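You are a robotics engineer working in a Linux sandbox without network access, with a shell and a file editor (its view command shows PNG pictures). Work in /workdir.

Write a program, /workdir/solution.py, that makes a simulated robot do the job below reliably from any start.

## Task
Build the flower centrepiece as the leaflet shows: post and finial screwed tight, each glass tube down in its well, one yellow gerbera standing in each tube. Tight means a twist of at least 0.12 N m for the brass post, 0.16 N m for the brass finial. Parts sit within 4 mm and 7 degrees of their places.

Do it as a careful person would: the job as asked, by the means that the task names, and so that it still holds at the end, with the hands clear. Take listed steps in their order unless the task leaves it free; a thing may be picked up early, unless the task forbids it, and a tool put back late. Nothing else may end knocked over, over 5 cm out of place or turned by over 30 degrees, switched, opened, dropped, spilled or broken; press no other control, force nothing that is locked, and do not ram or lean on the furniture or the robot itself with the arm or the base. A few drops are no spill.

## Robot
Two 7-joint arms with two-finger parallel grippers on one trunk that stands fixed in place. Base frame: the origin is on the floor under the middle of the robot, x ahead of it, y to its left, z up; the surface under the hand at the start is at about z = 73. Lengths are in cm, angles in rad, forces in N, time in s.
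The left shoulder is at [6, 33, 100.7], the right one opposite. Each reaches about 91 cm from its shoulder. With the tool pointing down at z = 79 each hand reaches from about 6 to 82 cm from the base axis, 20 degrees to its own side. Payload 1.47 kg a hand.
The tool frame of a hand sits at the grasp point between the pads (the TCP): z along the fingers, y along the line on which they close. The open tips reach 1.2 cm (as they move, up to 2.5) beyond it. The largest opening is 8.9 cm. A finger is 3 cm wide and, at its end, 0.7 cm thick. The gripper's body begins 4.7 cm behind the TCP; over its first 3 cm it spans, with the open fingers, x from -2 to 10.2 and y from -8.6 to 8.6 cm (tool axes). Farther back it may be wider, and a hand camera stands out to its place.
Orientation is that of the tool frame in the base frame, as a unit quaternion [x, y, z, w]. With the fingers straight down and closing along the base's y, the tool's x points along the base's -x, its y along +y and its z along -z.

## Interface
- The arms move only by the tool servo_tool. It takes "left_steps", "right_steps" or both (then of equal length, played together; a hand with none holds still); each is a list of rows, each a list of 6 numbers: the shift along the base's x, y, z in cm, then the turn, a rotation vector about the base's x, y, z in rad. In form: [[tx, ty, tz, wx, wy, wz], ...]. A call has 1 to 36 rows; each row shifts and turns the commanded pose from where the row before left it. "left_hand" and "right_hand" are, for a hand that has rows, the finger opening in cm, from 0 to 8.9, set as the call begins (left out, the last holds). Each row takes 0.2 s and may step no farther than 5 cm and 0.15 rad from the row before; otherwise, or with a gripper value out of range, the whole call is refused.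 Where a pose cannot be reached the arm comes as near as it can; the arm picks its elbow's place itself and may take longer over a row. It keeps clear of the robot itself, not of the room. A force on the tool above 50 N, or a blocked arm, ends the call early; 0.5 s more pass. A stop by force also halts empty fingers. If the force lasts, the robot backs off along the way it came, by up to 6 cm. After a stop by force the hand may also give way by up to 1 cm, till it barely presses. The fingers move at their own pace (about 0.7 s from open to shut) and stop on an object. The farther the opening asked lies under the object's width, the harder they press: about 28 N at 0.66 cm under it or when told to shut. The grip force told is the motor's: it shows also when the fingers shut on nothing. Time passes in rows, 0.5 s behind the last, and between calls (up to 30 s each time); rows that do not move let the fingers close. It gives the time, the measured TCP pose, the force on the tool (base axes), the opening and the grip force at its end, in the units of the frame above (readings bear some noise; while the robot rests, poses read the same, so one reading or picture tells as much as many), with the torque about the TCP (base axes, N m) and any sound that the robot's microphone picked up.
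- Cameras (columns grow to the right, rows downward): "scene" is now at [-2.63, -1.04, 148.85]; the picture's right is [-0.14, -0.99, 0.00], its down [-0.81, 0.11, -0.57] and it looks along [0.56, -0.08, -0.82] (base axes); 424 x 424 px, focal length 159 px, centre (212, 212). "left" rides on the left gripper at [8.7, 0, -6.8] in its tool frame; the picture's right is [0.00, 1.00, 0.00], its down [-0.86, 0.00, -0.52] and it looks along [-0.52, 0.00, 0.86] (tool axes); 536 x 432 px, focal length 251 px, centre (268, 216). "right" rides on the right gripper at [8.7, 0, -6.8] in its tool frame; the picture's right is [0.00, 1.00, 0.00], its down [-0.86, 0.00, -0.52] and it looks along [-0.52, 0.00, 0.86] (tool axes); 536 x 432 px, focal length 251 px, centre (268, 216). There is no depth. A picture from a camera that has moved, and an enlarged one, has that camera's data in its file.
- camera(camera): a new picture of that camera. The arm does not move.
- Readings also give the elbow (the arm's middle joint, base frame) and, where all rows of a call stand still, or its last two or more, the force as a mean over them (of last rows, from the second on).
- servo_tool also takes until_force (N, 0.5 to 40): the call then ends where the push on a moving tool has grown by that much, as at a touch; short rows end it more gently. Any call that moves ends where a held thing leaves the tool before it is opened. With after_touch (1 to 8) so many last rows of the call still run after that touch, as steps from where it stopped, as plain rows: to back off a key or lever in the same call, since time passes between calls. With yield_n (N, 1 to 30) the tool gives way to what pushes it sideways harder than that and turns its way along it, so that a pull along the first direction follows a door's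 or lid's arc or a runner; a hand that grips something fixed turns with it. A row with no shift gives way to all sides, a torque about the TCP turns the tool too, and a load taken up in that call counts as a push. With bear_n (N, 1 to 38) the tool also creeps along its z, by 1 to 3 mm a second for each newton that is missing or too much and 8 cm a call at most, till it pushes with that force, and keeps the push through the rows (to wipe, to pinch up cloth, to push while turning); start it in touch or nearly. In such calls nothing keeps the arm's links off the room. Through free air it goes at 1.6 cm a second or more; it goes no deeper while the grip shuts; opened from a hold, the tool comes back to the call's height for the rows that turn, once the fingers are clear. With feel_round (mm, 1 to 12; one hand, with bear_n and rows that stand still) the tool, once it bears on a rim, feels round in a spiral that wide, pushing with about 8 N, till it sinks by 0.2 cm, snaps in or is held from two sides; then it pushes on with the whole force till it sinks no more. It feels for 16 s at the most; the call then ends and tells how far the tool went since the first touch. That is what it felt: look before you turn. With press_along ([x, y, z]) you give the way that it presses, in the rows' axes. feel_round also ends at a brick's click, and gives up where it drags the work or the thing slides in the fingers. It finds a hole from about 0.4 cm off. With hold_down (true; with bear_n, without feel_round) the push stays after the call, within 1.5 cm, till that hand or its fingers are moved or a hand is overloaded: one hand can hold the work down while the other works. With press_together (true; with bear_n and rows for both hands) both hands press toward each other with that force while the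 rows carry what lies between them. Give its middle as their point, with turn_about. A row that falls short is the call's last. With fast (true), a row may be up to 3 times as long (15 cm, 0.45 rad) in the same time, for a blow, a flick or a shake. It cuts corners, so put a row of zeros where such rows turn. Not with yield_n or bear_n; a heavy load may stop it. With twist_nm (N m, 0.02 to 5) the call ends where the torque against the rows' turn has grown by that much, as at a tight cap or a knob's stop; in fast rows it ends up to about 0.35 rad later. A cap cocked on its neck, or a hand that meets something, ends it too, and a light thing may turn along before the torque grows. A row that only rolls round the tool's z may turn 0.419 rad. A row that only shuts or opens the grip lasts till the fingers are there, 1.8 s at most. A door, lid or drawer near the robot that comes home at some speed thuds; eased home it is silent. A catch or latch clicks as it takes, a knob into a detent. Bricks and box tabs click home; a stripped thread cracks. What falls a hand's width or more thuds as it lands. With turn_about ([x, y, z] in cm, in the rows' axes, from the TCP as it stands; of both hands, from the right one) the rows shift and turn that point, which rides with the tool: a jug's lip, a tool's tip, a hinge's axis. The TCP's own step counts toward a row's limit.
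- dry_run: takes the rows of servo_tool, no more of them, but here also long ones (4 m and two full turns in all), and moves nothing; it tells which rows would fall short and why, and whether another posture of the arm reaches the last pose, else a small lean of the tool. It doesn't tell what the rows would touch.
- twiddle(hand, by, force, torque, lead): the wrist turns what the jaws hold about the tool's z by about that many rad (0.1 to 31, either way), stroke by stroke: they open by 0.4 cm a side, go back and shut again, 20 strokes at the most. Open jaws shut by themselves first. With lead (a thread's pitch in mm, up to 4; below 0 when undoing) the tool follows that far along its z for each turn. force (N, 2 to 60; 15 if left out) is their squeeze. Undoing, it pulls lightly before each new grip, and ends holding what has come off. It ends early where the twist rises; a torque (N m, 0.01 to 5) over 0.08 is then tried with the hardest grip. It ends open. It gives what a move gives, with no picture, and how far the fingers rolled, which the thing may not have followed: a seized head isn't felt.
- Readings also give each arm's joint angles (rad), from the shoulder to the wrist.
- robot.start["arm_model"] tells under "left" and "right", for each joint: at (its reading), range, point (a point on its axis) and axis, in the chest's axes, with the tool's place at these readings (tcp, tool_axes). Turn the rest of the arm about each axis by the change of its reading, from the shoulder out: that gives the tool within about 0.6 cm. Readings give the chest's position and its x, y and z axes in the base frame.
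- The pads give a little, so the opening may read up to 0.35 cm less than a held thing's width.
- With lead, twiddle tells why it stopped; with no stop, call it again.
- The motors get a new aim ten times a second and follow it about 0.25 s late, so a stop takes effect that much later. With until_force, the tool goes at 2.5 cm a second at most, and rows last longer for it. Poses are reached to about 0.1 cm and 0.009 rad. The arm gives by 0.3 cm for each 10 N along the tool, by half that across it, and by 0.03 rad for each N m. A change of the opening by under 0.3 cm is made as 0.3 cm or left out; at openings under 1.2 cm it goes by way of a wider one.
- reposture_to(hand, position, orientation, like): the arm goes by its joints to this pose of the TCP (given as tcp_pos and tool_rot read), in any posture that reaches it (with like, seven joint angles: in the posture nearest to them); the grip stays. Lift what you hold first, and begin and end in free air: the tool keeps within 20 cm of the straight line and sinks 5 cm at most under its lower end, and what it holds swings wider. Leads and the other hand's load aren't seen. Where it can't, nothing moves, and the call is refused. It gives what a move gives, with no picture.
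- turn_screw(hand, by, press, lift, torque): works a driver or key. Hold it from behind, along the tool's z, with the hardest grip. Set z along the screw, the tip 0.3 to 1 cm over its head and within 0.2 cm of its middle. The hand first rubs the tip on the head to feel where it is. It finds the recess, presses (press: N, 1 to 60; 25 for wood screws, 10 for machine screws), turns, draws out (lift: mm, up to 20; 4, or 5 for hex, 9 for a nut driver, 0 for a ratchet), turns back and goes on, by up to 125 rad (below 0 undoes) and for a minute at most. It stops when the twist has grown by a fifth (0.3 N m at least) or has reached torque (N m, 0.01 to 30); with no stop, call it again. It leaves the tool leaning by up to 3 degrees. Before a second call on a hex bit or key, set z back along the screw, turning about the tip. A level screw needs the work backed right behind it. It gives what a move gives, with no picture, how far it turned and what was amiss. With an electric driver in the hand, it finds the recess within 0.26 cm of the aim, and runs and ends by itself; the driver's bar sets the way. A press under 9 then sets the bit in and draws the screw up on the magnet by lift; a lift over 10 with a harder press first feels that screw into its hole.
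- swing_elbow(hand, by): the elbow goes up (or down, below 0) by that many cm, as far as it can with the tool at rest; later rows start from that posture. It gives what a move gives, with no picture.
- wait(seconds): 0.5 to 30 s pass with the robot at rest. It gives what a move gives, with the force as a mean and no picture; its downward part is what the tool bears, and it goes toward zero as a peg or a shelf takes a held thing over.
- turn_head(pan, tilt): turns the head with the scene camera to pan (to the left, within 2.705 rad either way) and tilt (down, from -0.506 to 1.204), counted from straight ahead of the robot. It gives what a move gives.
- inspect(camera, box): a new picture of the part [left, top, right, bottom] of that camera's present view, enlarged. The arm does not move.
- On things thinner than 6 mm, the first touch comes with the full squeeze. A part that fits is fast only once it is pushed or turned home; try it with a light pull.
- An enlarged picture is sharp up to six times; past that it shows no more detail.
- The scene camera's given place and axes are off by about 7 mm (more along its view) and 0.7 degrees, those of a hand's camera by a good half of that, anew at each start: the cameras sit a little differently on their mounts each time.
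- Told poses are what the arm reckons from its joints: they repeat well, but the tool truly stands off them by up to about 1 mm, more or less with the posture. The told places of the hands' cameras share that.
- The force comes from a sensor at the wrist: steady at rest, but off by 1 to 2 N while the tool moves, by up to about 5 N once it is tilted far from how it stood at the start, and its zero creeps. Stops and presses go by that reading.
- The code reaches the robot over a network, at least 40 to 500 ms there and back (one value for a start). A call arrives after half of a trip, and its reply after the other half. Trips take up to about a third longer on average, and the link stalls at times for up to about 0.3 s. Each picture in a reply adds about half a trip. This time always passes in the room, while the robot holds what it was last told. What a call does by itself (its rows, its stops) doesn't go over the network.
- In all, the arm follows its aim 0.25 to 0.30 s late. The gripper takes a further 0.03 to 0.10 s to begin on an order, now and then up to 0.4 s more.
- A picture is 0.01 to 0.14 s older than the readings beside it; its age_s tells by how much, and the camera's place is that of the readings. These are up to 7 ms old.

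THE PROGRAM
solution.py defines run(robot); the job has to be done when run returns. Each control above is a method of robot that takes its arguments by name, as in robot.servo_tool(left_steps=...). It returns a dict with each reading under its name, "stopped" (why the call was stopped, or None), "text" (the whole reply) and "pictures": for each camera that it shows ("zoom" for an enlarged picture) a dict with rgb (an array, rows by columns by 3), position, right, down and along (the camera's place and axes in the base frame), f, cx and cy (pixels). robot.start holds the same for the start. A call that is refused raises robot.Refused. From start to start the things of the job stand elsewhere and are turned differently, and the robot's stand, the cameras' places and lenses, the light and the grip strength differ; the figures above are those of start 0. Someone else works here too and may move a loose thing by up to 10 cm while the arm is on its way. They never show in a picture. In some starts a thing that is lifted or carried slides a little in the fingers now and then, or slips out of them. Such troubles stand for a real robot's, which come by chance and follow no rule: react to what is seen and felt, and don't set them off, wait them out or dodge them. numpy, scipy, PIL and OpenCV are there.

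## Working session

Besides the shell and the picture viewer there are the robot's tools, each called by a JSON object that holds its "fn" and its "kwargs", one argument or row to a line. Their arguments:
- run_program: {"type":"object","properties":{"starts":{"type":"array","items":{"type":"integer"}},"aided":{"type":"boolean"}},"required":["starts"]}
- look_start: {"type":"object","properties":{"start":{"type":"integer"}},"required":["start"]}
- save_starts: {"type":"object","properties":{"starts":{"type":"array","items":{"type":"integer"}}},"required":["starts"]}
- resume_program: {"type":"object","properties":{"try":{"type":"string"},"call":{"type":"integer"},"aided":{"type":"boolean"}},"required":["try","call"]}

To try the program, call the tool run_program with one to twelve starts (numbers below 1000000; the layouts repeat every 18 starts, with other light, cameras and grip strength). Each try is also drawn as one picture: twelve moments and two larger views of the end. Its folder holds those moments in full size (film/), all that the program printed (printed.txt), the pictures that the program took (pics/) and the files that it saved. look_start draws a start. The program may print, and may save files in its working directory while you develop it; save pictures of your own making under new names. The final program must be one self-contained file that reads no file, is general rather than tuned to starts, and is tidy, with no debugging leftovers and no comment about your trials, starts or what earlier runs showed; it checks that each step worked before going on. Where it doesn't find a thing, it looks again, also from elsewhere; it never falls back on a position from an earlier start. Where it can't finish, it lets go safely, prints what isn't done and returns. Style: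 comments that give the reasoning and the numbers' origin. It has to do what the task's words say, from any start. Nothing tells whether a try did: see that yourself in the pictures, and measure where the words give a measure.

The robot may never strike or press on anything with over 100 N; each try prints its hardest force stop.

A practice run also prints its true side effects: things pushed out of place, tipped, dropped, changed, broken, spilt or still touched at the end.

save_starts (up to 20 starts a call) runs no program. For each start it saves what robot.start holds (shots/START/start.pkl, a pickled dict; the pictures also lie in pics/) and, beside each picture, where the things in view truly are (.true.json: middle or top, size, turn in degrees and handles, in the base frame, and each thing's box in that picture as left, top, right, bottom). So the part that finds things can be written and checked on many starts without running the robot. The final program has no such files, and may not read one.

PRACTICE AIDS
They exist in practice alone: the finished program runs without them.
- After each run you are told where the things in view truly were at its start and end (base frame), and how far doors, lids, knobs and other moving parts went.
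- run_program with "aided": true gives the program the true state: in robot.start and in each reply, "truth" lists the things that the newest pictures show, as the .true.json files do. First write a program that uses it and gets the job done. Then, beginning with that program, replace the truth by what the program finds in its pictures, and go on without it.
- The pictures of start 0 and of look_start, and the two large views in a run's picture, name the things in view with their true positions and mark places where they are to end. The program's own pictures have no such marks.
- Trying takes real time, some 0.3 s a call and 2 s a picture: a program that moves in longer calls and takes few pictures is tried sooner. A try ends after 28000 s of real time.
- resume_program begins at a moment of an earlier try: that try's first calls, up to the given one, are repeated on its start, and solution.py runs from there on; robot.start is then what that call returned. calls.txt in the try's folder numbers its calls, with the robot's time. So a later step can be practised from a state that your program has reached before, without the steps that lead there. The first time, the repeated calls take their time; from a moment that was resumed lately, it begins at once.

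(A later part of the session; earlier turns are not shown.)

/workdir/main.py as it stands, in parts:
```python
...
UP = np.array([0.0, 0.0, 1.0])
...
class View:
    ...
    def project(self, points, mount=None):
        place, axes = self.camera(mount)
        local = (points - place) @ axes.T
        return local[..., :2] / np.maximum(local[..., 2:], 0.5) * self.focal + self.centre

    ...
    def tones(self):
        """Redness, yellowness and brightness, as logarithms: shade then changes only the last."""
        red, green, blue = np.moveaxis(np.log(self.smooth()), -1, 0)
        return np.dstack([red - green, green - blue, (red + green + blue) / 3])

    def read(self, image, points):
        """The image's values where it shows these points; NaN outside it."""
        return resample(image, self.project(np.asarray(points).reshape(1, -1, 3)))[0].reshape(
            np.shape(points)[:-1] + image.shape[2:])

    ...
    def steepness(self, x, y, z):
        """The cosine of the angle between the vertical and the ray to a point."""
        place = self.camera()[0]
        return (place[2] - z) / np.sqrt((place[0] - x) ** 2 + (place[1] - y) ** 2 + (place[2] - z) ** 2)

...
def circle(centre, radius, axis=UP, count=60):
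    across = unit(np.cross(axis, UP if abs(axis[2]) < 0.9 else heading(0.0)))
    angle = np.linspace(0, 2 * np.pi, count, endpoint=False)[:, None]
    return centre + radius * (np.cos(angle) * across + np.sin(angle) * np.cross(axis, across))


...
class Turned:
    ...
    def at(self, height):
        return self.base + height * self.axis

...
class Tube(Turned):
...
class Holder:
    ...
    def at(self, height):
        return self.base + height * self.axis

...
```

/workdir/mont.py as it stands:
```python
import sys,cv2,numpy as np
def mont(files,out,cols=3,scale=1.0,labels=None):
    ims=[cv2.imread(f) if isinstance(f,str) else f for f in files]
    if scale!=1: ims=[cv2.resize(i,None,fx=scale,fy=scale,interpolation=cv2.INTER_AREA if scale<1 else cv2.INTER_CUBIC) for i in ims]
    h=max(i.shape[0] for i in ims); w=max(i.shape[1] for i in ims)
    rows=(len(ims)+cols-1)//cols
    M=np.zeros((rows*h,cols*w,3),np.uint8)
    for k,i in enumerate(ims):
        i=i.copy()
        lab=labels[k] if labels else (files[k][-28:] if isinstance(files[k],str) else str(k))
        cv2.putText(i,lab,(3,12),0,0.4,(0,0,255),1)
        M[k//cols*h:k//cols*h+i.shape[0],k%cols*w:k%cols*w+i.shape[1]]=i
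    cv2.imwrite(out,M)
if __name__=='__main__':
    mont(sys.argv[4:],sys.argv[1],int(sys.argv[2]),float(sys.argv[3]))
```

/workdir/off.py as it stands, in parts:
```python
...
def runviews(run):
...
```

```bash
cd /workdir && cat src/p8*.py
```

```text
# Twists in N m, as the wrist feels them.  The post's thread stiffens to about 0.21 and then meets a stop.
# It must go right onto that stop, or the finial would turn it on, and the holder's rings with it.
# The finial gets nearly twice the task's least.
FIRST_TWIST, POST_TWIST, FINIAL_TWIST = 0.06, 0.27, 0.3
LEAST_TWIST = {"post": 0.12, "finial": 0.16}
TWIST_NOISE = 0.04
PITCH = 1.0  # mm; both threads
# How far a part slides onto its stud before the thread begins.
POST_SLIDE, FINIAL_SLIDE = 0.9, 0.4
ATTEMPTS, MOST_SETBACKS = 5, 20  # in a row, and in all


class Job(Worker):
    """The leaflet's steps."""

    surveyed = checked = False

    def upright_places(self, load, base, axis=UP):
        return [(abs(yaw) / 200, tipped(load.standing(base, yaw), base, axis), None)
                for yaw in np.arange(-120.0, 121.0, 15.0)]

    def seat(self, places, mouth):
        """Lower the right hand's load into its place, which it begins to enter at the mouth's height."""
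        arm = self.right
        self.travel(arm, places(arm.load), legs=2)
        self.see_foot(arm)
        pose = arm.nearest(places(arm.load))
        placed = arm.load.at(pose)
        arm.go(shifted(pose, (mouth + 1.2 - placed.base[2]) * placed.axis), step=2.0)
        arm.settle()
        # A light touch stops at a chamfer, a steady push takes it past, and feeling round finds a missed hole.
        push = {"bear_n": 7.0, "press_along": [0.0, 0.0, -1.0]}
        for aid in (None, push, dict(push, feel_round=3.0), push):
            if aid:
                arm.servo([[0] * 6] * 5, **aid)
                arm.rebase()
                note("feel", len(aid), (arm.tcp - pose[:3]).round(2), arm.force)
            if not aid or arm.tcp[2] - pose[2] > 0.25:
                touched = arm.move(shifted(arm.pose, (pose[2] - 0.6 - arm.pose[2]) * placed.axis), 0.4, until_force=4.0)
                arm.rest()
                note("seat", bool(touched), (arm.tcp - pose[:3]).round(2), arm.force)
            arm.check_load()
            if arm.tcp[2] - pose[2] < 0.25:
                break
        # A part that has slid in the fingers bears early.  It is safe to let go once it is well past the mouth.
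        if not touched or not -0.3 < arm.tcp[2] - pose[2] < 0.7 * (mouth - placed.base[2]):
            raise Setback(f"the {placed.name} does not go into its place")
        self.let_go(arm)

    def put_on(self, kind, places, mouth):
        self.fetch(self.right, kind, places)
        self.seat(places, mouth)
        self.scene.stacked += 1
        if kind is Holder:
            self.scene.foot.twist = 0.0
        self.right.rise(6.0)

    def put_post(self):
        def places(load):
            return self.upright_places(load, at_height(self.scene.foot.base, FOOT_STUD_TOP - POST_SLIDE))

        self.put_on(Post, places, FOOT_STUD_TOP)

    def put_holder(self):
        def places(load):
            foot = self.scene.foot
            aligned = foot.angle - load.at(load.standing(foot.base, 0.0)).angle + 72.0 * np.arange(5)
            return [(abs(wrap(yaw)) / 200, load.standing(at_height(foot.base, POST_TOP), yaw), None) for yaw in aligned]

        self.put_on(Holder, places, FOOT_TOP + POST_LENGTH)
        self.align_holder()

    def put_finial(self):
        def places(load):
            return self.upright_places(load, at_height(self.scene.foot.base, FOOT_TOP + POST_LENGTH - FINIAL_SLIDE))

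        self.put_on(Finial, places, FOOT_TOP + POST_LENGTH)

    def come_onto(self, part, tips):
        """Bring the open fingers down round a part of the stack, with their tips at this height."""
        arm, scene = self.right, self.scene
        opening = opening_for(part)

        def goals():
            point = at_height(scene.foot.base, tips + tip_length(2 * part.radius))
            return [(abs(yaw) / 100, pose_at(point, yaw), None) for yaw in (0.0, 30.0, -30.0, 60.0, -60.0)]

        self.travel(arm, goals(), opening, legs=2)
        self.see_foot(arm)
        goal = arm.nearest(goals())
        arm.go(shifted(goal, 5.5 * UP), opening=opening)
        arm.go(shifted(goal, 0.8 * UP), until_force=6.0)
        arm.settle()
        arm.go(goal, step=0.4, until_force=6.0)

    def lift_off(self, part):
        self.right.grip(opening_for(part))
        self.right.rise(6.0)

    def twiddle(self, by, twist):
        """Turn what is between the right fingers by so many rad; returns whether the twist was reached first."""
        arm = self.right
        reply = arm.update(self.robot.twiddle(hand=arm.side, by=by, torque=twist, lead=float(np.copysign(PITCH, by))))
        arm.rebase()
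        note("twiddle", by, twist, reply["stopped"], reply.get("fingers rolled"), arm.pose.round(2))
        return "rose to the torque" in (reply["stopped"] or "")

    def run_down(self, part):
        """Run a part down its thread, some 25 to 40 rad, till it begins to bind."""
        if not any(self.twiddle(31.0, FIRST_TWIST) for _ in range(4)):
            self.lift_off(part)
            raise Setback(f"the {part.name} does not take on its thread")

    def wrench(self, part, twist):
        """Turn a part on with the hardest grip, in small steps, feeling the twist at rest after each."""
        arm = self.right
        if not arm.chain.follow(arm.joints, between(arm.pose, turned_by(arm.pose, -60.0), 1.0)):
            arm.go(turned_by(arm.pose, 70.0), opening=opening_for(part))
        arm.rest()
        zero, felt = arm.torque[2], []
        if abs(arm.grip(0.0) - 2 * part.radius) > 0.45:
            self.lift_off(part)
            raise Setback(f"the {part.name} is not between the fingers")
        # The thread binds within 45 degrees.  A weak grip slips before the full twist, which does no harm.
        while len(felt) < 18 and sum(one > twist for one in felt) < 2:
            arm.go(turned_by(arm.pose, -3.0))
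            arm.rest()
            felt.append(arm.torque[2] - zero)
        note("wrench", np.round(felt, 2), arm.force)
        self.lift_off(part)
        return sorted(felt)[-2] > LEAST_TWIST[part.name] + TWIST_NOISE

    def tighten_post(self):
        for _ in range(3):
            self.come_onto(Post, FOOT_TOP + 3.0)
            self.run_down(Post)
            if self.wrench(Post, POST_TWIST):
                self.scene.fast = 1
                return
        raise Setback("the post does not come tight")

    def align_holder(self):
        """Turn the loose holder till its rings are over the wells."""
        arm = self.right
        for _ in range(3):
            if abs(self.look_at_holder()) < 1.0:
                return
            self.come_onto(Holder, POST_TOP + RING_HEIGHT + 0.2)
            arm.grip(0.0)
            arm.go(turned_by(arm.pose, -self.scene.foot.twist))
            self.scene.foot.twist = 0.0
            self.lift_off(Holder)

    def tighten_finial(self):
        # The rings are checked while the finial barely binds: undoing it once it is tight would undo the post.
        for last in (False, False, False, True):
            self.come_onto(Finial, HUB_TOP + 1.1)
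            self.run_down(Finial)
            self.lift_off(Finial)
            aligned = abs(self.look_at_holder()) < 1.6
            self.come_onto(Finial, HUB_TOP + 0.7)
            if not aligned and not last:
                self.twiddle(-1.5, FINIAL_TWIST)
                self.lift_off(Finial)
                self.align_holder()
            elif self.wrench(Finial, FINIAL_TWIST):
                self.scene.fast = 3
                self.look_at_holder()
                return
        raise Setback("the finial does not come tight")

    def look_at_holder(self):
        """Measure the foot and the holder on it from above; returns how far the rings are turned from the wells."""
        foot = self.scene.foot
        view = self.look(self.right, at_height(foot.base, POST_TOP), FOOT_R + 0.5)
        # The holder may have turned by more than a fit can follow: first find its dark spokes.
        brightness, hub = view.tones()[..., 2].copy(), at_height(foot.base, POST_TOP + RING_HEIGHT)
        foot.twist = min(np.arange(-36.0, 36.0, 4.0), key=lambda twist: np.nanmean(
            view.read(brightness, np.linspace(hub, five_places(hub, foot.angle + twist), 12)[4:8])))
        self.see_foot(self.right, view)
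        return self.scene.foot.twist

    def put_tube(self):
        arm, scene = self.right, self.scene
        well = min(set(range(5)) - scene.tubes)

        def places(load):
            tube = scene.foot.tube(well)
            return self.upright_places(load, tube.base, tube.axis)

        self.fetch(arm, Tube, places)
        self.seat(places, POST_TOP + RING_HEIGHT)
        scene.tubes.add(well)
        arm.rise(6.0)
        self.see_tube(well, arm.photo(*scene.foot.tube(well).sight()))
        if well not in scene.tubes:
            raise Setback("the tube is not seen down in its well")

    def letting_down(self, pose, well):
        """The two poses by which the hand lays an upright stem onto its tube's rim, away from the other flowers.

        A stem that topples freely strikes the rim, and its end kicks out till it leans by 9 degrees.
        So it is leant half the way in the grip, and the rest of the way against one loosened finger.
        """
        tube, side = self.scene.foot.tube(well), tool_axes(*pose[3:])[:, 1]
        outward = unit(at_height(tube.base - self.scene.foot.base, 0.0))
        side = side * np.copysign(1.0, side @ outward)
        leant = tipped(pose, tube.at(TUBE_FLOOR), unit(tube.axis + np.radians(2.6) * unit(side + 0.7 * outward)))
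        return leant, shifted(leant, 0.4 * side)

    def flower_places(self, load, wells):
        """Poses with the stem upright and as deep in a tube as the fingers allow."""
        goals, obstacles = [], self.scene.obstacles(without=self.scene.loose)
        for rank, well in enumerate(wells):
            floor = self.scene.foot.tube(well).at(TUBE_FLOOR)
            for way in np.arange(-95.0, 16.0, 5.0):  # of the fingers; these keep the hand side on to the right camera
                pose = load.standing(floor, way + load.grip.turn)
                pose = shifted(pose, max(TUBE_TOP + 0.42 - hand_corners(pose, 0.0)[:16, 2].min(), 0.0) * UP)
                last = self.letting_down(pose, well)[1]
                if all(hand_room(shifted(last, -back * fingers(last)), load.grip.opening, obstacles) > 0.2
                       for back in (0.0, 3.0, 6.5)):
                    goals.append((3.0 * rank + abs(way + 40) / 80, pose, well))
        return goals

    def see_stem(self):
        """Measure how the flower sits in the left hand, from the side."""
        load, pose = self.left.load, self.left.measured()
        axes = tool_axes(*pose[3:])

        def held(change):
            axis = Rotation.from_rotvec([0.0, change[2], 0.0]).apply(load.axis)
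            return load.base + load.grip.height * (load.axis - axis) + [change[0], 0.0, change[1]], axis

        def shape(change):
            base, axis = held(change)
            return Flower(pose[:3] + axes @ base, axes @ axis).shape(load.grip.height - 3.0)

        view = self.right.photo(load.at(pose).at(5.0), 8.0)
        change, shares = fit([view], shape, np.zeros(3), [1.0, 0.6, 0.15], (2.0, 1.0, 0.5, 0.25, 0.15))
        note("stem", change.round(3), shares.round(2))
        if shares.mean() < 0.45:
            raise Setback("the stem is not to be seen under the left hand")
        load.base, load.axis = held(change)

    def put_flower(self):
        arm, scene = self.left, self.scene
        self.watch()
        self.see_foot(self.right)
        # The farthest tube comes first, so that the hand never reaches past a standing flower.
        wells = sorted(scene.tubes - scene.flowers, key=lambda well: -apart(scene.foot.tube(well).base, arm.shoulder))
        self.fetch(arm, Flower, lambda load: self.flower_places(load, wells[:1]))
        _, well = self.travel(arm, self.flower_places(arm.load, wells), legs=2)
        arm.settle()
        self.see_stem()
        pose = arm.nearest(self.flower_places(arm.load, [well]))
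        above = TUBE_TOP + 1.5 - arm.load.at(pose).base[2]
        arm.go(shifted(pose, (arm.pose[2] - pose[2]) * UP))
        arm.go(shifted(pose, above * UP), step=2.0)
        arm.settle()
        arm.move(pose, step=0.5, until_force=4.0)
        note("plant", (arm.tcp - pose[:3]).round(2), pose.round(1), arm.force)
        arm.check_load()
        if arm.tcp[2] - pose[2] > 2.5:
            raise Setback("the stem does not go into its tube")
        leant, aside = self.letting_down(arm.pose, well)
        arm.move(arm.unwrapped(leant), step=0.2, until_force=3.0)
        opening, arm.load = arm.load.grip.opening, None
        arm.grip(1.25)  # the least opening that the fingers go to directly
        arm.move(shifted(arm.pose, (aside - leant)[:3]), step=0.1)
        arm.grip(opening)
        scene.flowers.add(well)
        arm.go(shifted(arm.pose, -6.5 * fingers(arm.pose)), step=1.0)
        self.home(arm)
        if not has_flower(scene.foot.tube(well), [self.right.photo(scene.foot.flower(well).at(HEAD_AT), 6.0)]):
            raise Setback("the flower is not seen standing in its tube")

    def last_look(self):
        foot = self.scene.foot
        self.home(self.left)
        view = self.look(self.right, at_height(foot.base, WELL_BOTTOM + HEAD_AT), 11.0)
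        if not all(has_flower(foot.tube(well), [view]) for well in range(5)):
            raise Setback("a tube has no flower standing in it")
        self.checked = True

    def clear_hands(self):
        """Put back what the hands hold and move them out of the way."""
        for arm in (self.left, self.right):
            arm.rest()
            arm.rebase()
            if arm.load and arm.holds():
                try:
                    self.set_down(arm, [(0.0, arm.load.taken_at, None)])
                except Setback:  # it slipped on the way, or its old place is out of reach
                    if arm.holds():
                        self.set_down(arm, self.resting_places(arm, arm.load))
            arm.load = None
            self.home(arm)

    def to_do(self):
        """The names and the methods of the steps that are left, in the leaflet's order."""
        scene = self.scene
        steps = [(scene.stacked < 1, "post on the foot", self.put_post),
                 (scene.fast < 1, "post tight", self.tighten_post),
                 (scene.stacked < 2, "holder on the post", self.put_holder),
                 (scene.stacked < 3, "finial on the post", self.put_finial),
                 (scene.fast < 3, "finial tight", self.tighten_finial)]
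        steps += [(len(scene.tubes) < count, f"tube {count}", self.put_tube) for count in range(1, 6)]
        steps += [(len(scene.flowers) < count, f"flower {count}", self.put_flower) for count in range(1, 6)]
        steps += [(not self.checked, "last look", self.last_look)]
        return [(name, step) for left, name, step in steps if left]

    def build(self):
        in_a_row = setbacks = 0
        while self.to_do() and in_a_row < ATTEMPTS and setbacks < MOST_SETBACKS:
            try:
                if not self.surveyed:
                    self.clear_hands()
                    self.survey()
                    self.surveyed = True
                note("STEP", self.to_do()[0][0])
                _, step = self.to_do()[0]
                step()
                in_a_row = 0
            except (Setback, self.robot.Refused) as setback:
                print(f"Setback: {setback}.")
                in_a_row, setbacks, self.surveyed = in_a_row + 1, setbacks + 1, False
        for _ in range(2):
            with contextlib.suppress(Setback, self.robot.Refused):
                self.clear_hands()
        left = [name for name, _ in self.to_do()]
        print(f"Not done: {', '.join(left)}." if left else "The centrepiece is built.")


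def note(*words):
    pass


def run(robot):
    Job(robot).build()
```

```bash
cd /workdir && cat off.py devrun.py devsol.py final.py build.py lg.sh sm.sh drops.py; ls runs | tail -30
```

```text
import pickle,glob,sys,time,os
os.system('python3 /workdir/build.py')
from main import *
from mont import mont
np.set_printoptions(precision=3,suppress=True,linewidth=220)
class FA:
    def __init__(s,side): s.side=side; s.mount=np.zeros(6); s.white=np.ones(3,np.float32)
def mkview(d,A):
    v=View.__new__(View); v.__dict__.update(d); v.arm=A[d['side']]; return v
def load(n,cal=True):
    f=sorted(glob.glob(f'/workdir/runs/*_start{n}/survey.pkl'))[-1]; D=pickle.load(open(f,'rb'))
    A={s:FA(s) for s in('left','right')}
    if cal and os.path.exists(f'/workdir/cal/{n}.pkl'):
        for s,(m,w) in pickle.load(open(f'/workdir/cal/{n}.pkl','rb')).items(): A[s].mount=m; A[s].white=w
    V=[mkview(d,A) for d in D['views']]
    T={}
    for t in D['truth']:
        k=[k for k in('foot','holder','glass','gerbera','post','finial','stand','rest') if k in t['name']]
        if k and not any(np.linalg.norm(np.array(t['centre'])-u['centre'])<.5 for u in T.get(k[0],[])): T.setdefault(k[0],[]).append(t)
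    return V,T,A
def starts(): return sorted({int(f.split('_start')[1].split('/')[0]) for f in glob.glob('/workdir/runs/*/survey.pkl')})
def top(img):
    img=np.nan_to_num(np.asarray(img,float))[::-1,::-1]
    if img.ndim==2: img=np.repeat(img[...,None],3,2)
    return np.clip(img,0,255).astype('u1')[:,:,::-1].copy()
def overlay(v,bodies,s=1):
    im=cv2.resize(v.rgb[:,:,::-1].copy(),None,fx=s,fy=s,interpolation=cv2.INTER_CUBIC)
    sm=v.rgb.astype('f')
    for b,c in bodies:
        t=Trace(v,sm,b,c,.2)
        for u,w in t.outline(b):
            u,w=int(round((u+.5)*s-.5)),int(round((w+.5)*s-.5))
            if 0<=u<im.shape[1] and 0<=w<im.shape[0]: im[w,u]=(0,0,255)
    return im
def runviews(run):
    d=sorted(glob.glob(f'/workdir/runs/{run}' if run[-1]=='/' else f'/workdir/runs/{run}*/'))[-1]; D=pickle.load(open(d+'views.pkl','rb'))
    A={s:FA(s) for s in('left','right')}
    for s,(m,w) in D['cal'].items(): A[s].mount=m; A[s].white=w
    V=[]
    files=[f for f in sorted(glob.glob(d+'pics/*.png'),key=lambda f:int(os.path.basename(f).split('_')[0])) if not os.path.basename(f).startswith('000')]
    if files[-1].endswith('scene.png'): files=files[:-2]
    for m,f in zip(D['views'],files[-len(D['views']):]):
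        v=mkview(m,A); v.file=f; V.append(v)
    def get(i):
        v=V[i]
        if not hasattr(v,'rgb'): v.rgb=cv2.imread(v.file)[:,:,::-1].copy()
        return v
    return get,D
def surveys(run):
    """The view index ranges of the surveys of a run: 18 unzoomed pictures in a row."""
    get,D=runviews(run); f=[v['focal'] for v in D['views']]; f0=min(f[:9]); out=[]; i=0
    while i<len(f):
        j=i
        while j<len(f) and f[j]<1.12*f0 and abs(D['views'][j]['pose'][4]-31.1)<0.5 and abs(D['views'][j]['pose'][3]%360)<1 and D['views'][j]['pose'][2]>99 and (j-i)<18: j+=1
        if j-i>=14: out.append((i,j)); i=j
        else: i+=1
    return get,D,out
"""Development wrapper: logs notes, views and (when aided) the truth."""
import sys,pickle,traceback,time; sys.path.insert(0,'/workdir')
import main, numpy as np
np.set_printoptions(precision=2,suppress=True,linewidth=200)
class Spy:
    def __init__(s,r): s.r=r; s.start=r.start; s.Refused=r.Refused; s.n=0; s.truth=r.start.get('truth',[]); s.t=0
    def __getattr__(s,k):
        f=getattr(s.r,k)
        def g(**kw):
            s.n+=1; rep=f(**kw); s.t=rep.get('time',s.t); s.last=rep
            if rep.get('truth'): s.truth=rep['truth']
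            txt=rep.get('text','')
            extra=[l for l in txt.split('\n') if l and not l.startswith(('time','left_','right_','chest','head pan','truth','It is shown')) and 'joints allow' not in l and 'changed by as much' not in l]
            if k not in('camera','inspect') and extra: print('   #%d %s: %s'%(s.n,k,' | '.join(extra)[:400]),file=LOG,flush=True)
            return rep
        return g
def run(robot,hook=None,resume=None,attempts=None):
    global LOG
    LOG=open('log.txt','w'); spy=Spy(robot); views=[]
    KEY={'tube':'glass','flower':'gerbera'}
    def tr(name,p):
        c=[t for t in spy.truth if KEY.get(name,name) in t['name'] and 'stand' not in t['name'] and 'rest' not in t['name']]
        if not c: return ''
        t=min(c,key=lambda t:np.linalg.norm(np.array(t['centre'])-p)); return 'TRUE %s yaw %s tilt %s z %s'%(t['centre'],t['yaw'],t['tilt'],t['foot_top_z'])
    def note(*w):
        x=''
        if w[0]=='see': x=tr(w[1],w[2]+w[3]*{'flower':8.2,'tube':5,'post':4}.get(w[1],0))
        if w[0] in('examine','ends') and w[1] is not None: x=tr({'examine':'finial','ends':'tube'}[w[0]],w[1])
        if w[0]=='head' and job.scene.foot and spy.truth and not job.left.load and job.surveyed:
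            x=' '.join('(%.1f,%.1f t%d)'%(*(np.array(t['centre'][:2])-job.scene.foot.base[:2]),t['tilt']) for t in spy.truth if 'gerbera' in t['name'] and t['tilt']<45)
        if w[0]=='foot': x=tr('foot',w[1])
        if w[0] in('seat','plant','set down','feel','stem') :
            a=job.left if w[0] in('plant','stem') else job.right
            if a.load:
                th=a.load.at(a.measured()); x='est %s '%th.middle+tr(th.name,th.middle)
        if w[0]=='STEP':
            snaps[spy.n]=pickle.dumps(dict(start=spy.start,job={k:v for k,v in job.__dict__.items() if k not in('robot','left','right') and not callable(v)},arms={a.side:{k:v for k,v in a.__dict__.items() if k!='robot'} for a in(job.left,job.right)}))
            pickle.dump(snaps,open('snaps.pkl','wb'))
        print('#%d t%.0f v%d'%(spy.n,spy.t,len(views)),*w,x,file=LOG,flush=True)
    main.note=note
    def pr(*w): print(*w); note('PRINT',*w)
    main.print=pr
    init=main.View.__init__
    def vinit(v,pic,arm):
        init(v,pic,arm); views.append(dict(call=spy.n,side=arm.side,gap=v.gap,told_place=v.told_place,told_axes=v.told_axes,focal=v.focal,centre=v.centre,pose=arm.pose.copy()))
    main.View.__init__=vinit
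    snaps={}
    if resume:
        import glob; S=pickle.loads(pickle.load(open(sorted(glob.glob('/workdir/runs/%s*/snaps.pkl'%resume[0]))[-1],'rb'))[resume[1]]); spy.start=S['start']; spy.n=resume[1]
    job=main.Job(spy)
    if resume:
        job.__dict__.update(S['job'])
        for a in(job.left,job.right): a.__dict__.update(S['arms'][a.side])
    if attempts: main.ATTEMPTS=attempts
    if hook: hook(job,spy,note)
    try: job.build()
    except Exception: traceback.print_exc(); traceback.print_exc(file=LOG)
    finally:
        if spy.truth:
            try: report(robot,job)
            except Exception: traceback.print_exc(file=LOG)
        pickle.dump(dict(views=views,cal={a.side:(a.mount,a.white) for a in(job.left,job.right)},scene=job.scene,table=job.table),open('views.pkl','wb'))
        print('calls',spy.n,'pictures',len(views),'time %.0f'%spy.t,'cpu %.0f'%time.process_time())

def report(robot,job):
    T=robot.camera(camera='right')['truth']+robot.camera(camera='scene')['truth']
    seen=[]
    for t in T:
        if any(k in t['name'] for k in('foot','holder','glass','gerbera','post','finial')) and not any(t['centre']==u['centre'] and t['name']==u['name'] for u in seen): seen.append(t)
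    F=[t for t in seen if 'foot' in t['name']][0]; c=np.array(F['centre'][:2])
    print('END',' '.join('%s r%.1f z%.1f y%d t%d;'%(t['name'].split()[-1][:3],np.linalg.norm(np.array(t['centre'][:2])-c),t['centre'][2],(t['yaw']-F['yaw']+36)%72-36 if 'holder' in t['name'] else (t['yaw']-F['yaw']+180)%360-180,t['tilt']) for t in sorted(seen,key=lambda t:t['name'])),file=LOG,flush=True)
import sys; sys.path.insert(0,'/workdir')
import devrun
def run(robot): devrun.run(robot, attempts=4)
"""Write the self-contained solution.py from the sources, without the development notes."""
import re,ast,os
os.system('python3 /workdir/build.py')
s=open('/workdir/main.py').read()
s=s.replace('def note(*words):\n    pass\n\n\n','')
s=''.join(l for l in s.splitlines(True) if not l.strip().startswith('note('))
assert 'note(' not in s
tree=ast.parse(s)
for f in ast.walk(tree):
    if isinstance(f,ast.FunctionDef):
        st={n.id for n in ast.walk(f) if isinstance(n,ast.Name) and isinstance(n.ctx,ast.Store)}|{a.arg for a in f.args.args}
        ld={n.id for n in ast.walk(f) if isinstance(n,ast.Name) and isinstance(n.ctx,ast.Load)}
        if st-ld-{'_','self'}: print('unused in',f.name,st-ld-{'_','self'})
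names=[n.name for n in ast.walk(tree) if isinstance(n,(ast.FunctionDef,ast.ClassDef))]+[n.id for t in tree.body if isinstance(t,ast.Assign) for n in ast.walk(t) if isinstance(n,ast.Name) and isinstance(n.ctx,ast.Store)]
print('unused names',[n for n in set(names) if len(re.findall(r'\b'+n+r'\b',s))<2 and n!='run'])
print('lines',s.count('\n'),'over 120:',sum(len(l)>120 for l in s.splitlines()))
open('/workdir/solution.py','w').write(s)
import glob
open('/workdir/main.py','w').write(''.join(open(f).read() for f in sorted(glob.glob('/workdir/src/p*.py'))))
#!/bin/bash
# usage: lg.sh run from to
f=/workdir/runs/$1/log.txt
sed -E "s/stopped in row [0-9]+ \((left|right) hand\): the force on the tool changed by as much as was asked; the commanded pose now lies on the row's line, as far along as the tool got/TOUCH/; s/np\.(False_|True_)/\1/g; s/array//g; s/np.float64//g; s/^#([0-9]+) t[0-9]+ /#\1 /; s/ +/ /g" $f | grep -v -E "servo_tool: *(TOUCH)?$" | awk -v a=${2:-0} -v b=${3:-99999} '{n=$1; sub("#","",n); if(n+0>=a && n+0<=b) print}' | cut -c1-${W:-170}
#!/bin/bash
# usage: sm.sh RUNPREFIX : one summary per try
for d in /workdir/runs/$1*/; do echo "== $d $(tail -n1 $d/printed.txt)"; grep -E "PRINT|^END|Error|out of reach" $d/log.txt | sed -E 's/stopped in row [0-9]+ //; s/; the commanded pose.*//; s/ y-?[0-9]+ t/ t/3g; s/ger r[0-9.]+ z82.[56] t/g/g; s/tub r(5.9|6.0|6.1) z79.0 t[01];/T/g' | cut -c1-${W:-220}; done
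"""Dev experiments: drop things on purpose and let the program recover."""
import os,re,numpy as np, main
from main import *
def seed(): 
    m=re.search(r'start(\d+)',os.getcwd()); return int(m[1]) if m else int(abs(hash(os.getcwd()))%1000)
def drop(arm):
    arm.grip(min(arm.gap+1.5,OPEN)); arm.rest(1.0); arm.grip(0.0); arm.check_load()
def loop(kinds):
    def hook(job,spy,note):
        rng=np.random.default_rng(int(spy.start['left_tcp_pos'][0]*1000)+int(spy.start['pictures']['left']['f']*100))
        def build():
            todo=list(kinds); fails=0
            while todo and fails<3:
                try:
                    if not job.surveyed:
                        job.clear_hands(); job.survey(); job.surveyed=True
                    kind=getattr(main,todo[0]); arm=job.right
                    note('STEP',todo[0])
                    keep=job.in_order(kind)
                    lying=[t for t in keep if not t.upright]
                    if kind is Tube and lying:
                        if not (job.stand(arm,lying[0]) or job.lay_open(arm,lying[0])): raise Setback('no room')
                        fails=0; continue
                    job.fetch(arm,kind,lambda load: job.upright_places(load,at_height(job.scene.foot.base,90.)))
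                    todo.pop(0); fails=-1
                    if not todo: job.clear_hands(); break
                    arm.rise(rng.uniform(5,12))
                    arm.go(arm.pose+[0,0,0,0,rng.uniform(0,25),rng.uniform(-10,10)])
                    drop(arm)
                except Setback as e:
                    main.print('Setback',e); job.surveyed=False; fails+=1
        job.build=build
    return hook
def inject(plan):
    """plan: list of (kind name, nth take of that kind, cm of path after which it drops)"""
    def hook(job,spy,note):
        count={}; state=dict(left=None)
        take=job.take
        def take2(arm,thing,*a,**k):
            ok=take(arm,thing,*a,**k)
            if ok:
                count[thing.name]=count.get(thing.name,0)+1
                state['left']=next((d for n,i,d in plan if n==thing.name and i==count[thing.name]),None)
            return ok
        job.take=take2
        go=Arm.go
        def go2(arm,goal,**o):
            if arm.load and state['left'] is not None:
                d=np.linalg.norm(goal[:3]-arm.pose[:3])
                if d>state['left']:
                    go(arm,arm.pose+(goal-arm.pose)*state['left']/d,**o); state['left']=None; note('DROP',arm.load.thing.name,arm.pose.round(1)); drop(arm)
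                else: state['left']-=d
            go(arm,goal,**o)
        Arm.go=go2
    return hook
026_start34
026_start35
026_start36
027_start2
027_start3
027_start5
027_start6
027_start8
027_start9
028_start11
028_start12
028_start2
028_start3
028_start4
028_start5
028_start6
028_start7
029_start3
030_start3
031_start32
032_start38
032_start39
033_start38
033_start39
033_start40
033_start41
033_start42
033_start43
033_start44
033_start45
```

```bash
cd /workdir && W=200 ./lg.sh 033_start38 | grep -n -E "confirm|see tube|PRINT|survey|tube in well" | head -60; cat t11.py
```

```text
4:#100 v28 confirm [ 51.42 -50.49 72.98] True 1.0 
5:#103 v29 confirm [ 51.04 -56.46 72.99] True 1.0 
6:#106 v30 confirm [ 45.24 -21.1 72.97] True 0.98 
7:#109 v31 confirm [ 72.04 -39.79 71.88] True 0.92 
8:#112 v32 confirm [ 44.58 -54.3 72.98] True 0.98 
9:#112 v32 survey [('flower', ([48.3, 5.5, 75.8]), False), ('flower', ([55.1, 0.8, 75.8]), False), ('flower', ([44.5, -1.9, 75.9]), False), ('flower', ([58.9, 8.2, 75.8]), False), ('flower', ([65.8, 3.6
33:#217 v40 PRINT Setback: the holder is not where it was. 
35:#282 v59 confirm [ 51.04 -56.43 72.98] True 1.0 
36:#285 v60 confirm [ 45.26 -21.09 72.97] True 0.96 
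37:#288 v61 confirm [ 51.44 -50.48 72.97] True 1.0 
38:#291 v62 confirm [ 44.59 -54.25 73. ] True 0.98 
39:#294 v63 confirm [ 72.07 -39.79 71.88] True 0.94 
40:#294 v63 survey [('flower', ([55.2, 0.8, 75.9]), False), ('flower', ([65.8, 3.5, 75.9]), False), ('flower', ([48.3, 5.5, 75.8]), False), ('flower', ([58.9, 8.2, 75.9]), False), ('flower', ([44.5, -2. 
70:#429 v77 see tube [ 45.27 -21.09 72.96] [0. 0. 1.] [0.9] TRUE [45.2, -21.0, 78.0] yaw -86.0 tilt 0 z [73.0, 83.0]
72:#433 v78 see tube [ 45.27 -21.08 73.01] [0. 0. 1.] [0.9] TRUE [45.2, -21.0, 78.0] yaw -86.0 tilt 0 z [73.0, 83.0]
76:#450 v80 tube in well 0 [-0.13 0.04 0.01] [0.77] 
78:#453 v81 see tube [ 71.61 -40.01 70.96] [-0. -0. 1.] [0.35] TRUE [72.2, -39.7, 78.0] yaw -71.0 tilt 0 z [73.0, 83.0]
80:#457 v82 see tube [ 71.64 -40.03 70.31] [-0. -0. 1.] [0.27] TRUE [72.2, -39.7, 78.0] yaw -71.0 tilt 0 z [73.0, 83.0]
81:#457 v82 PRINT Setback: the tube is not where it was. 
84:#522 v101 tube in well 1 [-0.11 0.22 -0.02] [0.31] 
85:#525 v102 tube in well 2 [-0.44 0.3 0.22] [0.21] 
86:#528 v103 tube in well 3 [ 0.16 0.18 -0.32] [0.31] 
87:#531 v104 tube in well 4 [-0.14 0.1 -0.11] [0.15] 
88:#534 v105 confirm [ 51.43 -50.47 72.95] True 1.0 
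89:#537 v106 confirm [ 51.04 -56.45 72.97] True 1.0 
90:#540 v107 confirm [ 44.61 -54.29 72.98] True 0.98 
91:#543 v108 confirm [ 72.13 -39.8 73.01] True 0.98 
92:#543 v108 survey [('flower', ([65.8, 3.6, 75.8]), False), ('flower', ([58.9, 8.2, 75.8]), False), ('flower', ([48.2, 5.6, 75.8]), False), ('flower', ([55.1, 0.9, 75.8]), False), ('flower', ([44.5, -2.
94:#546 v109 see tube [ 71.88 -40.35 72.96] [-0. -0. 1.] [0.42] TRUE [72.2, -39.7, 78.0] yaw -71.0 tilt 0 z [73.0, 83.0]
96:#550 v110 see tube [ 72.13 -39.8 72.98] [0. 0. 1.] [0.69] TRUE [72.2, -39.7, 78.0] yaw -71.0 tilt 0 z [73.0, 83.0]
100:#571 v112 tube in well 1 [-0.2 -0.13 0.02] [0.83] 
102:#574 v113 see tube [ 51.44 -50.51 72.99] [ 0. -0. 1.] [1.] TRUE [51.5, -50.4, 78.0] yaw -110.0 tilt 0 z [73.0, 83.0]
104:#578 v114 see tube [ 51.44 -50.51 72.99] [ 0. -0. 1.] [0.85] TRUE [51.5, -50.4, 78.0] yaw -110.0 tilt 0 z [73.0, 83.0]
108:#597 v116 tube in well 2 [ 0.08 -0.08 0. ] [0.85] 
110:#600 v117 see tube [ 51. -56.45 72.98] [0. 0. 1.] [1.] TRUE [51.1, -56.4, 78.0] yaw 137.0 tilt 0 z [73.0, 83.0]
112:#604 v118 see tube [ 51. -56.45 72.98] [0. 0. 1.] [0.88] TRUE [51.1, -56.4, 78.0] yaw 137.0 tilt 0 z [73.0, 83.0]
116:#620 v120 tube in well 3 [ 0.09 0.12 -0. ] [0.88] 
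118:#623 v121 see tube [ 44.58 -54.31 72.96] [ 0. -0. 1.] [0.98] TRUE [44.6, -54.2, 78.0] yaw -44.0 tilt 0 z [73.0, 83.0]
120:#627 v122 see tube [ 44.58 -54.3 73. ] [0. 0. 1.] [0.85] TRUE [44.6, -54.2, 78.0] yaw -44.0 tilt 0 z [73.0, 83.0]
125:#646 v124 tube in well 4 [-0. 0.11 0.02] [0.69] 
177:#839 v150 PRINT The centrepiece is built. 
from off import *
get,D=runviews('033_start38/')
T=Tube([72.17,-39.75,73])
mont([overlay(get(i),T.shape()) for i in (30,80,108,109)],'view/a.png',4,0.6)
for i in (30,62,80,107,108,109):
    print(i,[ (refine(Tube([72.17+dx,-39.75+dy,z]),[get(i)],(0.8,0.4,0.2,0.12))[0].base.round(2).tolist()) for dx,dy,z in ((0,0,73),(-.1,0,71.9),(0.4,0.3,73))])
```

```bash
cd /workdir && cat > t11.py <<'E'
from off import *
get,D=runviews('033_start38/')
print(len(D['views']))
import glob
fs=sorted(glob.glob('runs/033_start38/pics/*.png')); print(len(fs), fs[:5], fs[-5:])
T=Tube([72.17,-39.75,73])
ims=[]
for i in (30,62,80,81,107,108,109):
    v=get(i); print(i,v.file,v.rgb.shape,v.focal,v.centre,v.project(T.at(10)),D['views'][i]['pose'])
    im=v.rgb[:,:,::-1].copy()
    for r in (1.3,1.1):
        for u,w in v.project(circle(T.at(10),r,count=16)): cv2.circle(im,(int(round(u)),int(round(w))),1,(0,0,255),-1)
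    ims.append(im)
mont(ims,'view/a.png',4,0.75)
E
python3 t11.py
```

```text
150
155 ['runs/033_start38/pics/000_left.png', 'runs/033_start38/pics/000_right.png', 'runs/033_start38/pics/000_scene.png', 'runs/033_start38/pics/011_right.png', 'runs/033_start38/pics/015_right.png'] ['runs/033_start38/pics/874_zoom.png', 'runs/033_start38/pics/889_zoom.png', 'runs/033_start38/pics/892_zoom.png', 'runs/033_start38/pics/899_right.png', 'runs/033_start38/pics/900_scene.png']
30 /workdir/runs/033_start38/pics/133_zoom.png (432, 536, 3) 1507.8 [264.5 227.5] [258.1  209.35] [ 68.217 -39.4    94.726  -5.874  31.1     0.   ]
62 /workdir/runs/033_start38/pics/335_zoom.png (432, 536, 3) 1507.8 [270.5 227.5] [256.722 210.105] [ 68.217 -39.4    94.726  -5.874  31.1     0.   ]
80 /workdir/runs/033_start38/pics/502_zoom.png (432, 536, 3) 1496.6 [267.5 227.4] [256.575 209.084] [ 68.191 -39.393  93.61   -5.87   31.1     0.   ]
81 /workdir/runs/033_start38/pics/506_zoom.png (432, 536, 3) 944.0 [271.3  85.9] [263.042 266.034] [ 71.614 -40.009  85.009  15.      0.      0.   ]
107 /workdir/runs/033_start38/pics/594_zoom.png (432, 536, 3) 1507.8 [258.5 221.5] [256.467 208.595] [ 68.217 -39.4    94.726  -5.874  31.1     0.   ]
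108 /workdir/runs/033_start38/pics/597_zoom.png (432, 536, 3) 1507.8 [258.5 227.5] [256.076 214.367] [ 68.247 -39.397  94.737  -5.868  31.1     0.   ]
109 /workdir/runs/033_start38/pics/602_zoom.png (432, 536, 3) 1014.6 [295.8 104.5] [260.164 214.329] [ 71.878 -40.347  87.011   0.      0.      0.   ]
```

View /workdir/view/a.png

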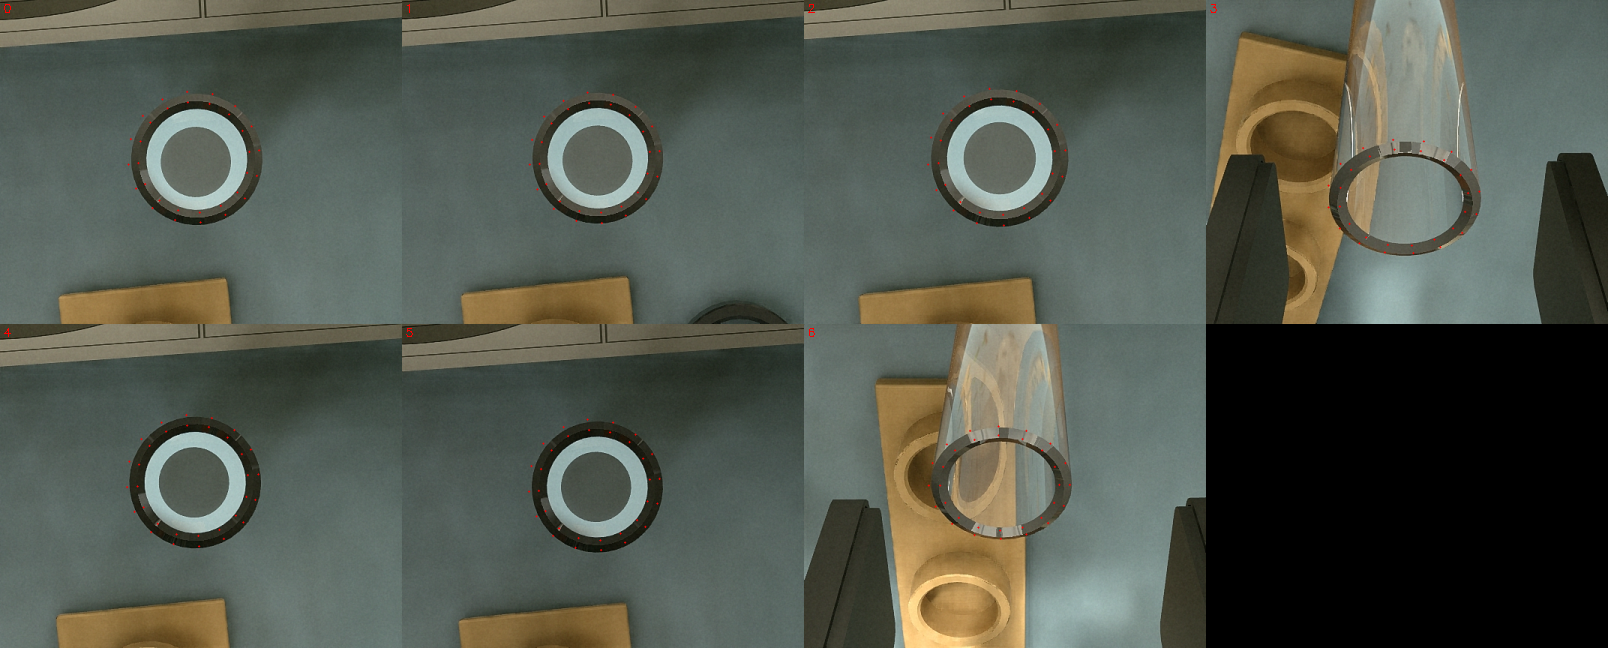

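```bash
cd /workdir && cat > t12.py <<'E'
from off import *
import re
def cases():
    for run in sorted(glob.glob('runs/0[2-9]*_start*/')):
        run=run.split('/')[1]
        if int(run[:3])<24 or not os.path.exists(f'runs/{run}/views.pkl') or not os.path.exists(f'runs/{run}/log.txt'): continue
        L=open(f'runs/{run}/log.txt').read().split('\n')
        if not any('calibrate' in l for l in L): continue
        get=None
        for l in L:
            m=re.match(r'#\d+ t\d+ v(\d+) (confirm|see tube) \[\s*(\S+)\s+(\S+)\s+([^\]\s]+)\s*\] (.*)',l)
            if m and (m[6].startswith('True') or re.match(r'\[\s*-?0\.\s+-?0\.\s+1\.\s*\]',m[6])):
                if get is None: get,D=runviews(run+'/')
                t=re.search(r'TRUE \[(\S+), (\S+), (\S+)\]',l)
                yield run,m[2],int(m[1])-1,get,np.array([float(m[k]) for k in(3,4,5)]),(np.array([float(t[k]) for k in(1,2,3)])-5*UP if t else None),m[6]
if __name__=='__main__':
    prof={'top':[],'obl':[]}
    R=np.arange(0.7,1.5,0.025)
    for run,kind,i,get,base,true,rest in cases():
        if abs(base[2]-73)>0.1 or (kind=='confirm' and float(rest.split()[1])<0.85): continue
        v=get(i); b=v.tones()[...,2].copy()
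        p=np.array([np.nanmedian(v.read(b,circle(base+10*UP,r))) for r in R])
        prof['top' if v.steepness(*(base+10*UP))>0.98 else 'obl'].append(p-p[-1]); del v.rgb
    for k,p in prof.items():
        p=np.array(p); print(k,len(p)); 
        for q in(5,50,95): print(' ',q,np.nanpercentile(p,q,axis=0).round(2).tolist())
    print(R.round(3).tolist())
E
time python3 t12.py
```

```text
Traceback (most recent call last):
  File "/workdir/t12.py", line 20, in <module>
    if abs(base[2]-73)>0.1 or (kind=='confirm' and float(rest.split()[1])<0.85): continue
                                                   ~~~~~^^^^^^^^^^^^^^^^^
ValueError: could not convert string to float: '[0.98]'

real	0m0.851s
user	0m0.948s
sys	0m0.080s
```

```bash
cd /workdir && sed -i "s/float(rest.split()\[1\])/float(rest.split()[1].strip('[]'))/" t12.py && time python3 t12.py
```

```text
top 425
  5 [-0.25999999046325684, -0.25999999046325684, -0.25999999046325684, -0.3100000023841858, -0.3100000023841858, -0.36000001430511475, -0.36000001430511475, -0.3499999940395355, -0.3400000035762787, -0.3400000035762787, -0.3400000035762787, -0.3499999940395355, -0.7200000286102295, -1.350000023841858, -1.3799999952316284, -1.3899999856948853, -1.3799999952316284, -1.3799999952316284, -1.340000033378601, -1.3700000047683716, -1.399999976158142, -1.399999976158142, -1.409999966621399, -1.350000023841858, -0.49000000953674316, -0.05000000074505806, -0.009999999776482582, -0.009999999776482582, -0.009999999776482582, -0.009999999776482582, -0.009999999776482582, 0.0]
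  50 [0.0, 0.009999999776482582, 0.019999999552965164, 0.029999999329447746, 0.03999999910593033, 0.05000000074505806, 0.05999999865889549, 0.05999999865889549, 0.05999999865889549, 0.05000000074505806, 0.05000000074505806, 0.05000000074505806, -0.28999999165534973, -1.100000023841858, -1.2300000190734863, -1.2300000190734863, -1.2300000190734863, -1.2300000190734863, -1.190000057220459, -1.2300000190734863, -1.2599999904632568, -1.2599999904632568, -1.2599999904632568, -1.1799999475479126, -0.41999998688697815, -0.009999999776482582, -0.0, -0.0, -0.0, -0.0, -0.0, 0.0]
  95 [0.23000000417232513, 0.27000001072883606, 0.30000001192092896, 0.3199999928474426, 0.3199999928474426, 0.3199999928474426, 0.33000001311302185, 0.3499999940395355, 0.3499999940395355, 0.3499999940395355, 0.3499999940395355, 0.3499999940395355, -0.05999999865889549, -0.800000011920929, -0.9900000095367432, -0.9800000190734863, -0.9800000190734863, -0.9900000095367432, -0.9399999976158142, -0.949999988079071, -0.9900000095367432, -1.0, -0.9900000095367432, -0.9399999976158142, -0.3499999940395355, 0.009999999776482582, 0.009999999776482582, 0.0, 0.0, 0.0, 0.0, 0.0]
obl 197
  5 [-0.2199999988079071, -0.20000000298023224, -0.1899999976158142, -0.1899999976158142, -0.1599999964237213, -0.14000000059604645, -0.15000000596046448, -0.12999999523162842, -0.10000000149011612, -0.10000000149011612, -0.12999999523162842, -0.2199999988079071, -0.6000000238418579, -1.2400000095367432, -1.3300000429153442, -1.340000033378601, -1.309999942779541, -1.2999999523162842, -1.2999999523162842, -1.2999999523162842, -1.2999999523162842, -1.2799999713897705, -1.2699999809265137, -1.1100000143051147, -0.4699999988079071, -0.12999999523162842, -0.05999999865889549, -0.05000000074505806, -0.029999999329447746, -0.019999999552965164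, -0.019999999552965164, 0.0]
  50 [0.009999999776482582, 0.009999999776482582, 0.009999999776482582, 0.009999999776482582, 0.009999999776482582, 0.009999999776482582, 0.009999999776482582, 0.009999999776482582, 0.0, 0.0, 0.0, -0.03999999910593033, -0.3799999952316284, -0.9100000262260437, -1.059999942779541, -1.059999942779541, -1.0499999523162842, -1.0299999713897705, -1.0199999809265137, -1.0199999809265137, -1.0199999809265137, -1.0, -0.9300000071525574, -0.7300000190734863, -0.27000001072883606, -0.019999999552965164, 0.0, -0.0, -0.0, 0.0, 0.0, 0.0]
  95 [0.2199999988079071, 0.2199999988079071, 0.23000000417232513, 0.2199999988079071, 0.23000000417232513, 0.20999999344348907, 0.20000000298023224, 0.23000000417232513, 0.2199999988079071, 0.23999999463558197, 0.2199999988079071, 0.18000000715255737, -0.03999999910593033, -0.2800000011920929, -0.3499999940395355, -0.4099999964237213, -0.4099999964237213, -0.4000000059604645, -0.38999998569488525, -0.38999998569488525, -0.3700000047683716, -0.36000001430511475, -0.27000001072883606, -0.18000000715255737, -0.05000000074505806, 0.05000000074505806, 0.05000000074505806, 0.029999999329447746, 0.029999999329447746, 0.029999999329447746, 0.019999999552965164, 0.0]
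[0.7, 0.725, 0.75, 0.775, 0.8, 0.825, 0.85, 0.875, 0.9, 0.925, 0.95, 0.975, 1.0, 1.025, 1.05, 1.075, 1.1, 1.125, 1.15, 1.175, 1.2, 1.225, 1.25, 1.275, 1.3, 1.325, 1.35, 1.375, 1.4, 1.425, 1.45, 1.475]
real	0m18.054s
user	0m14.394s
sys	0m2.296s
```

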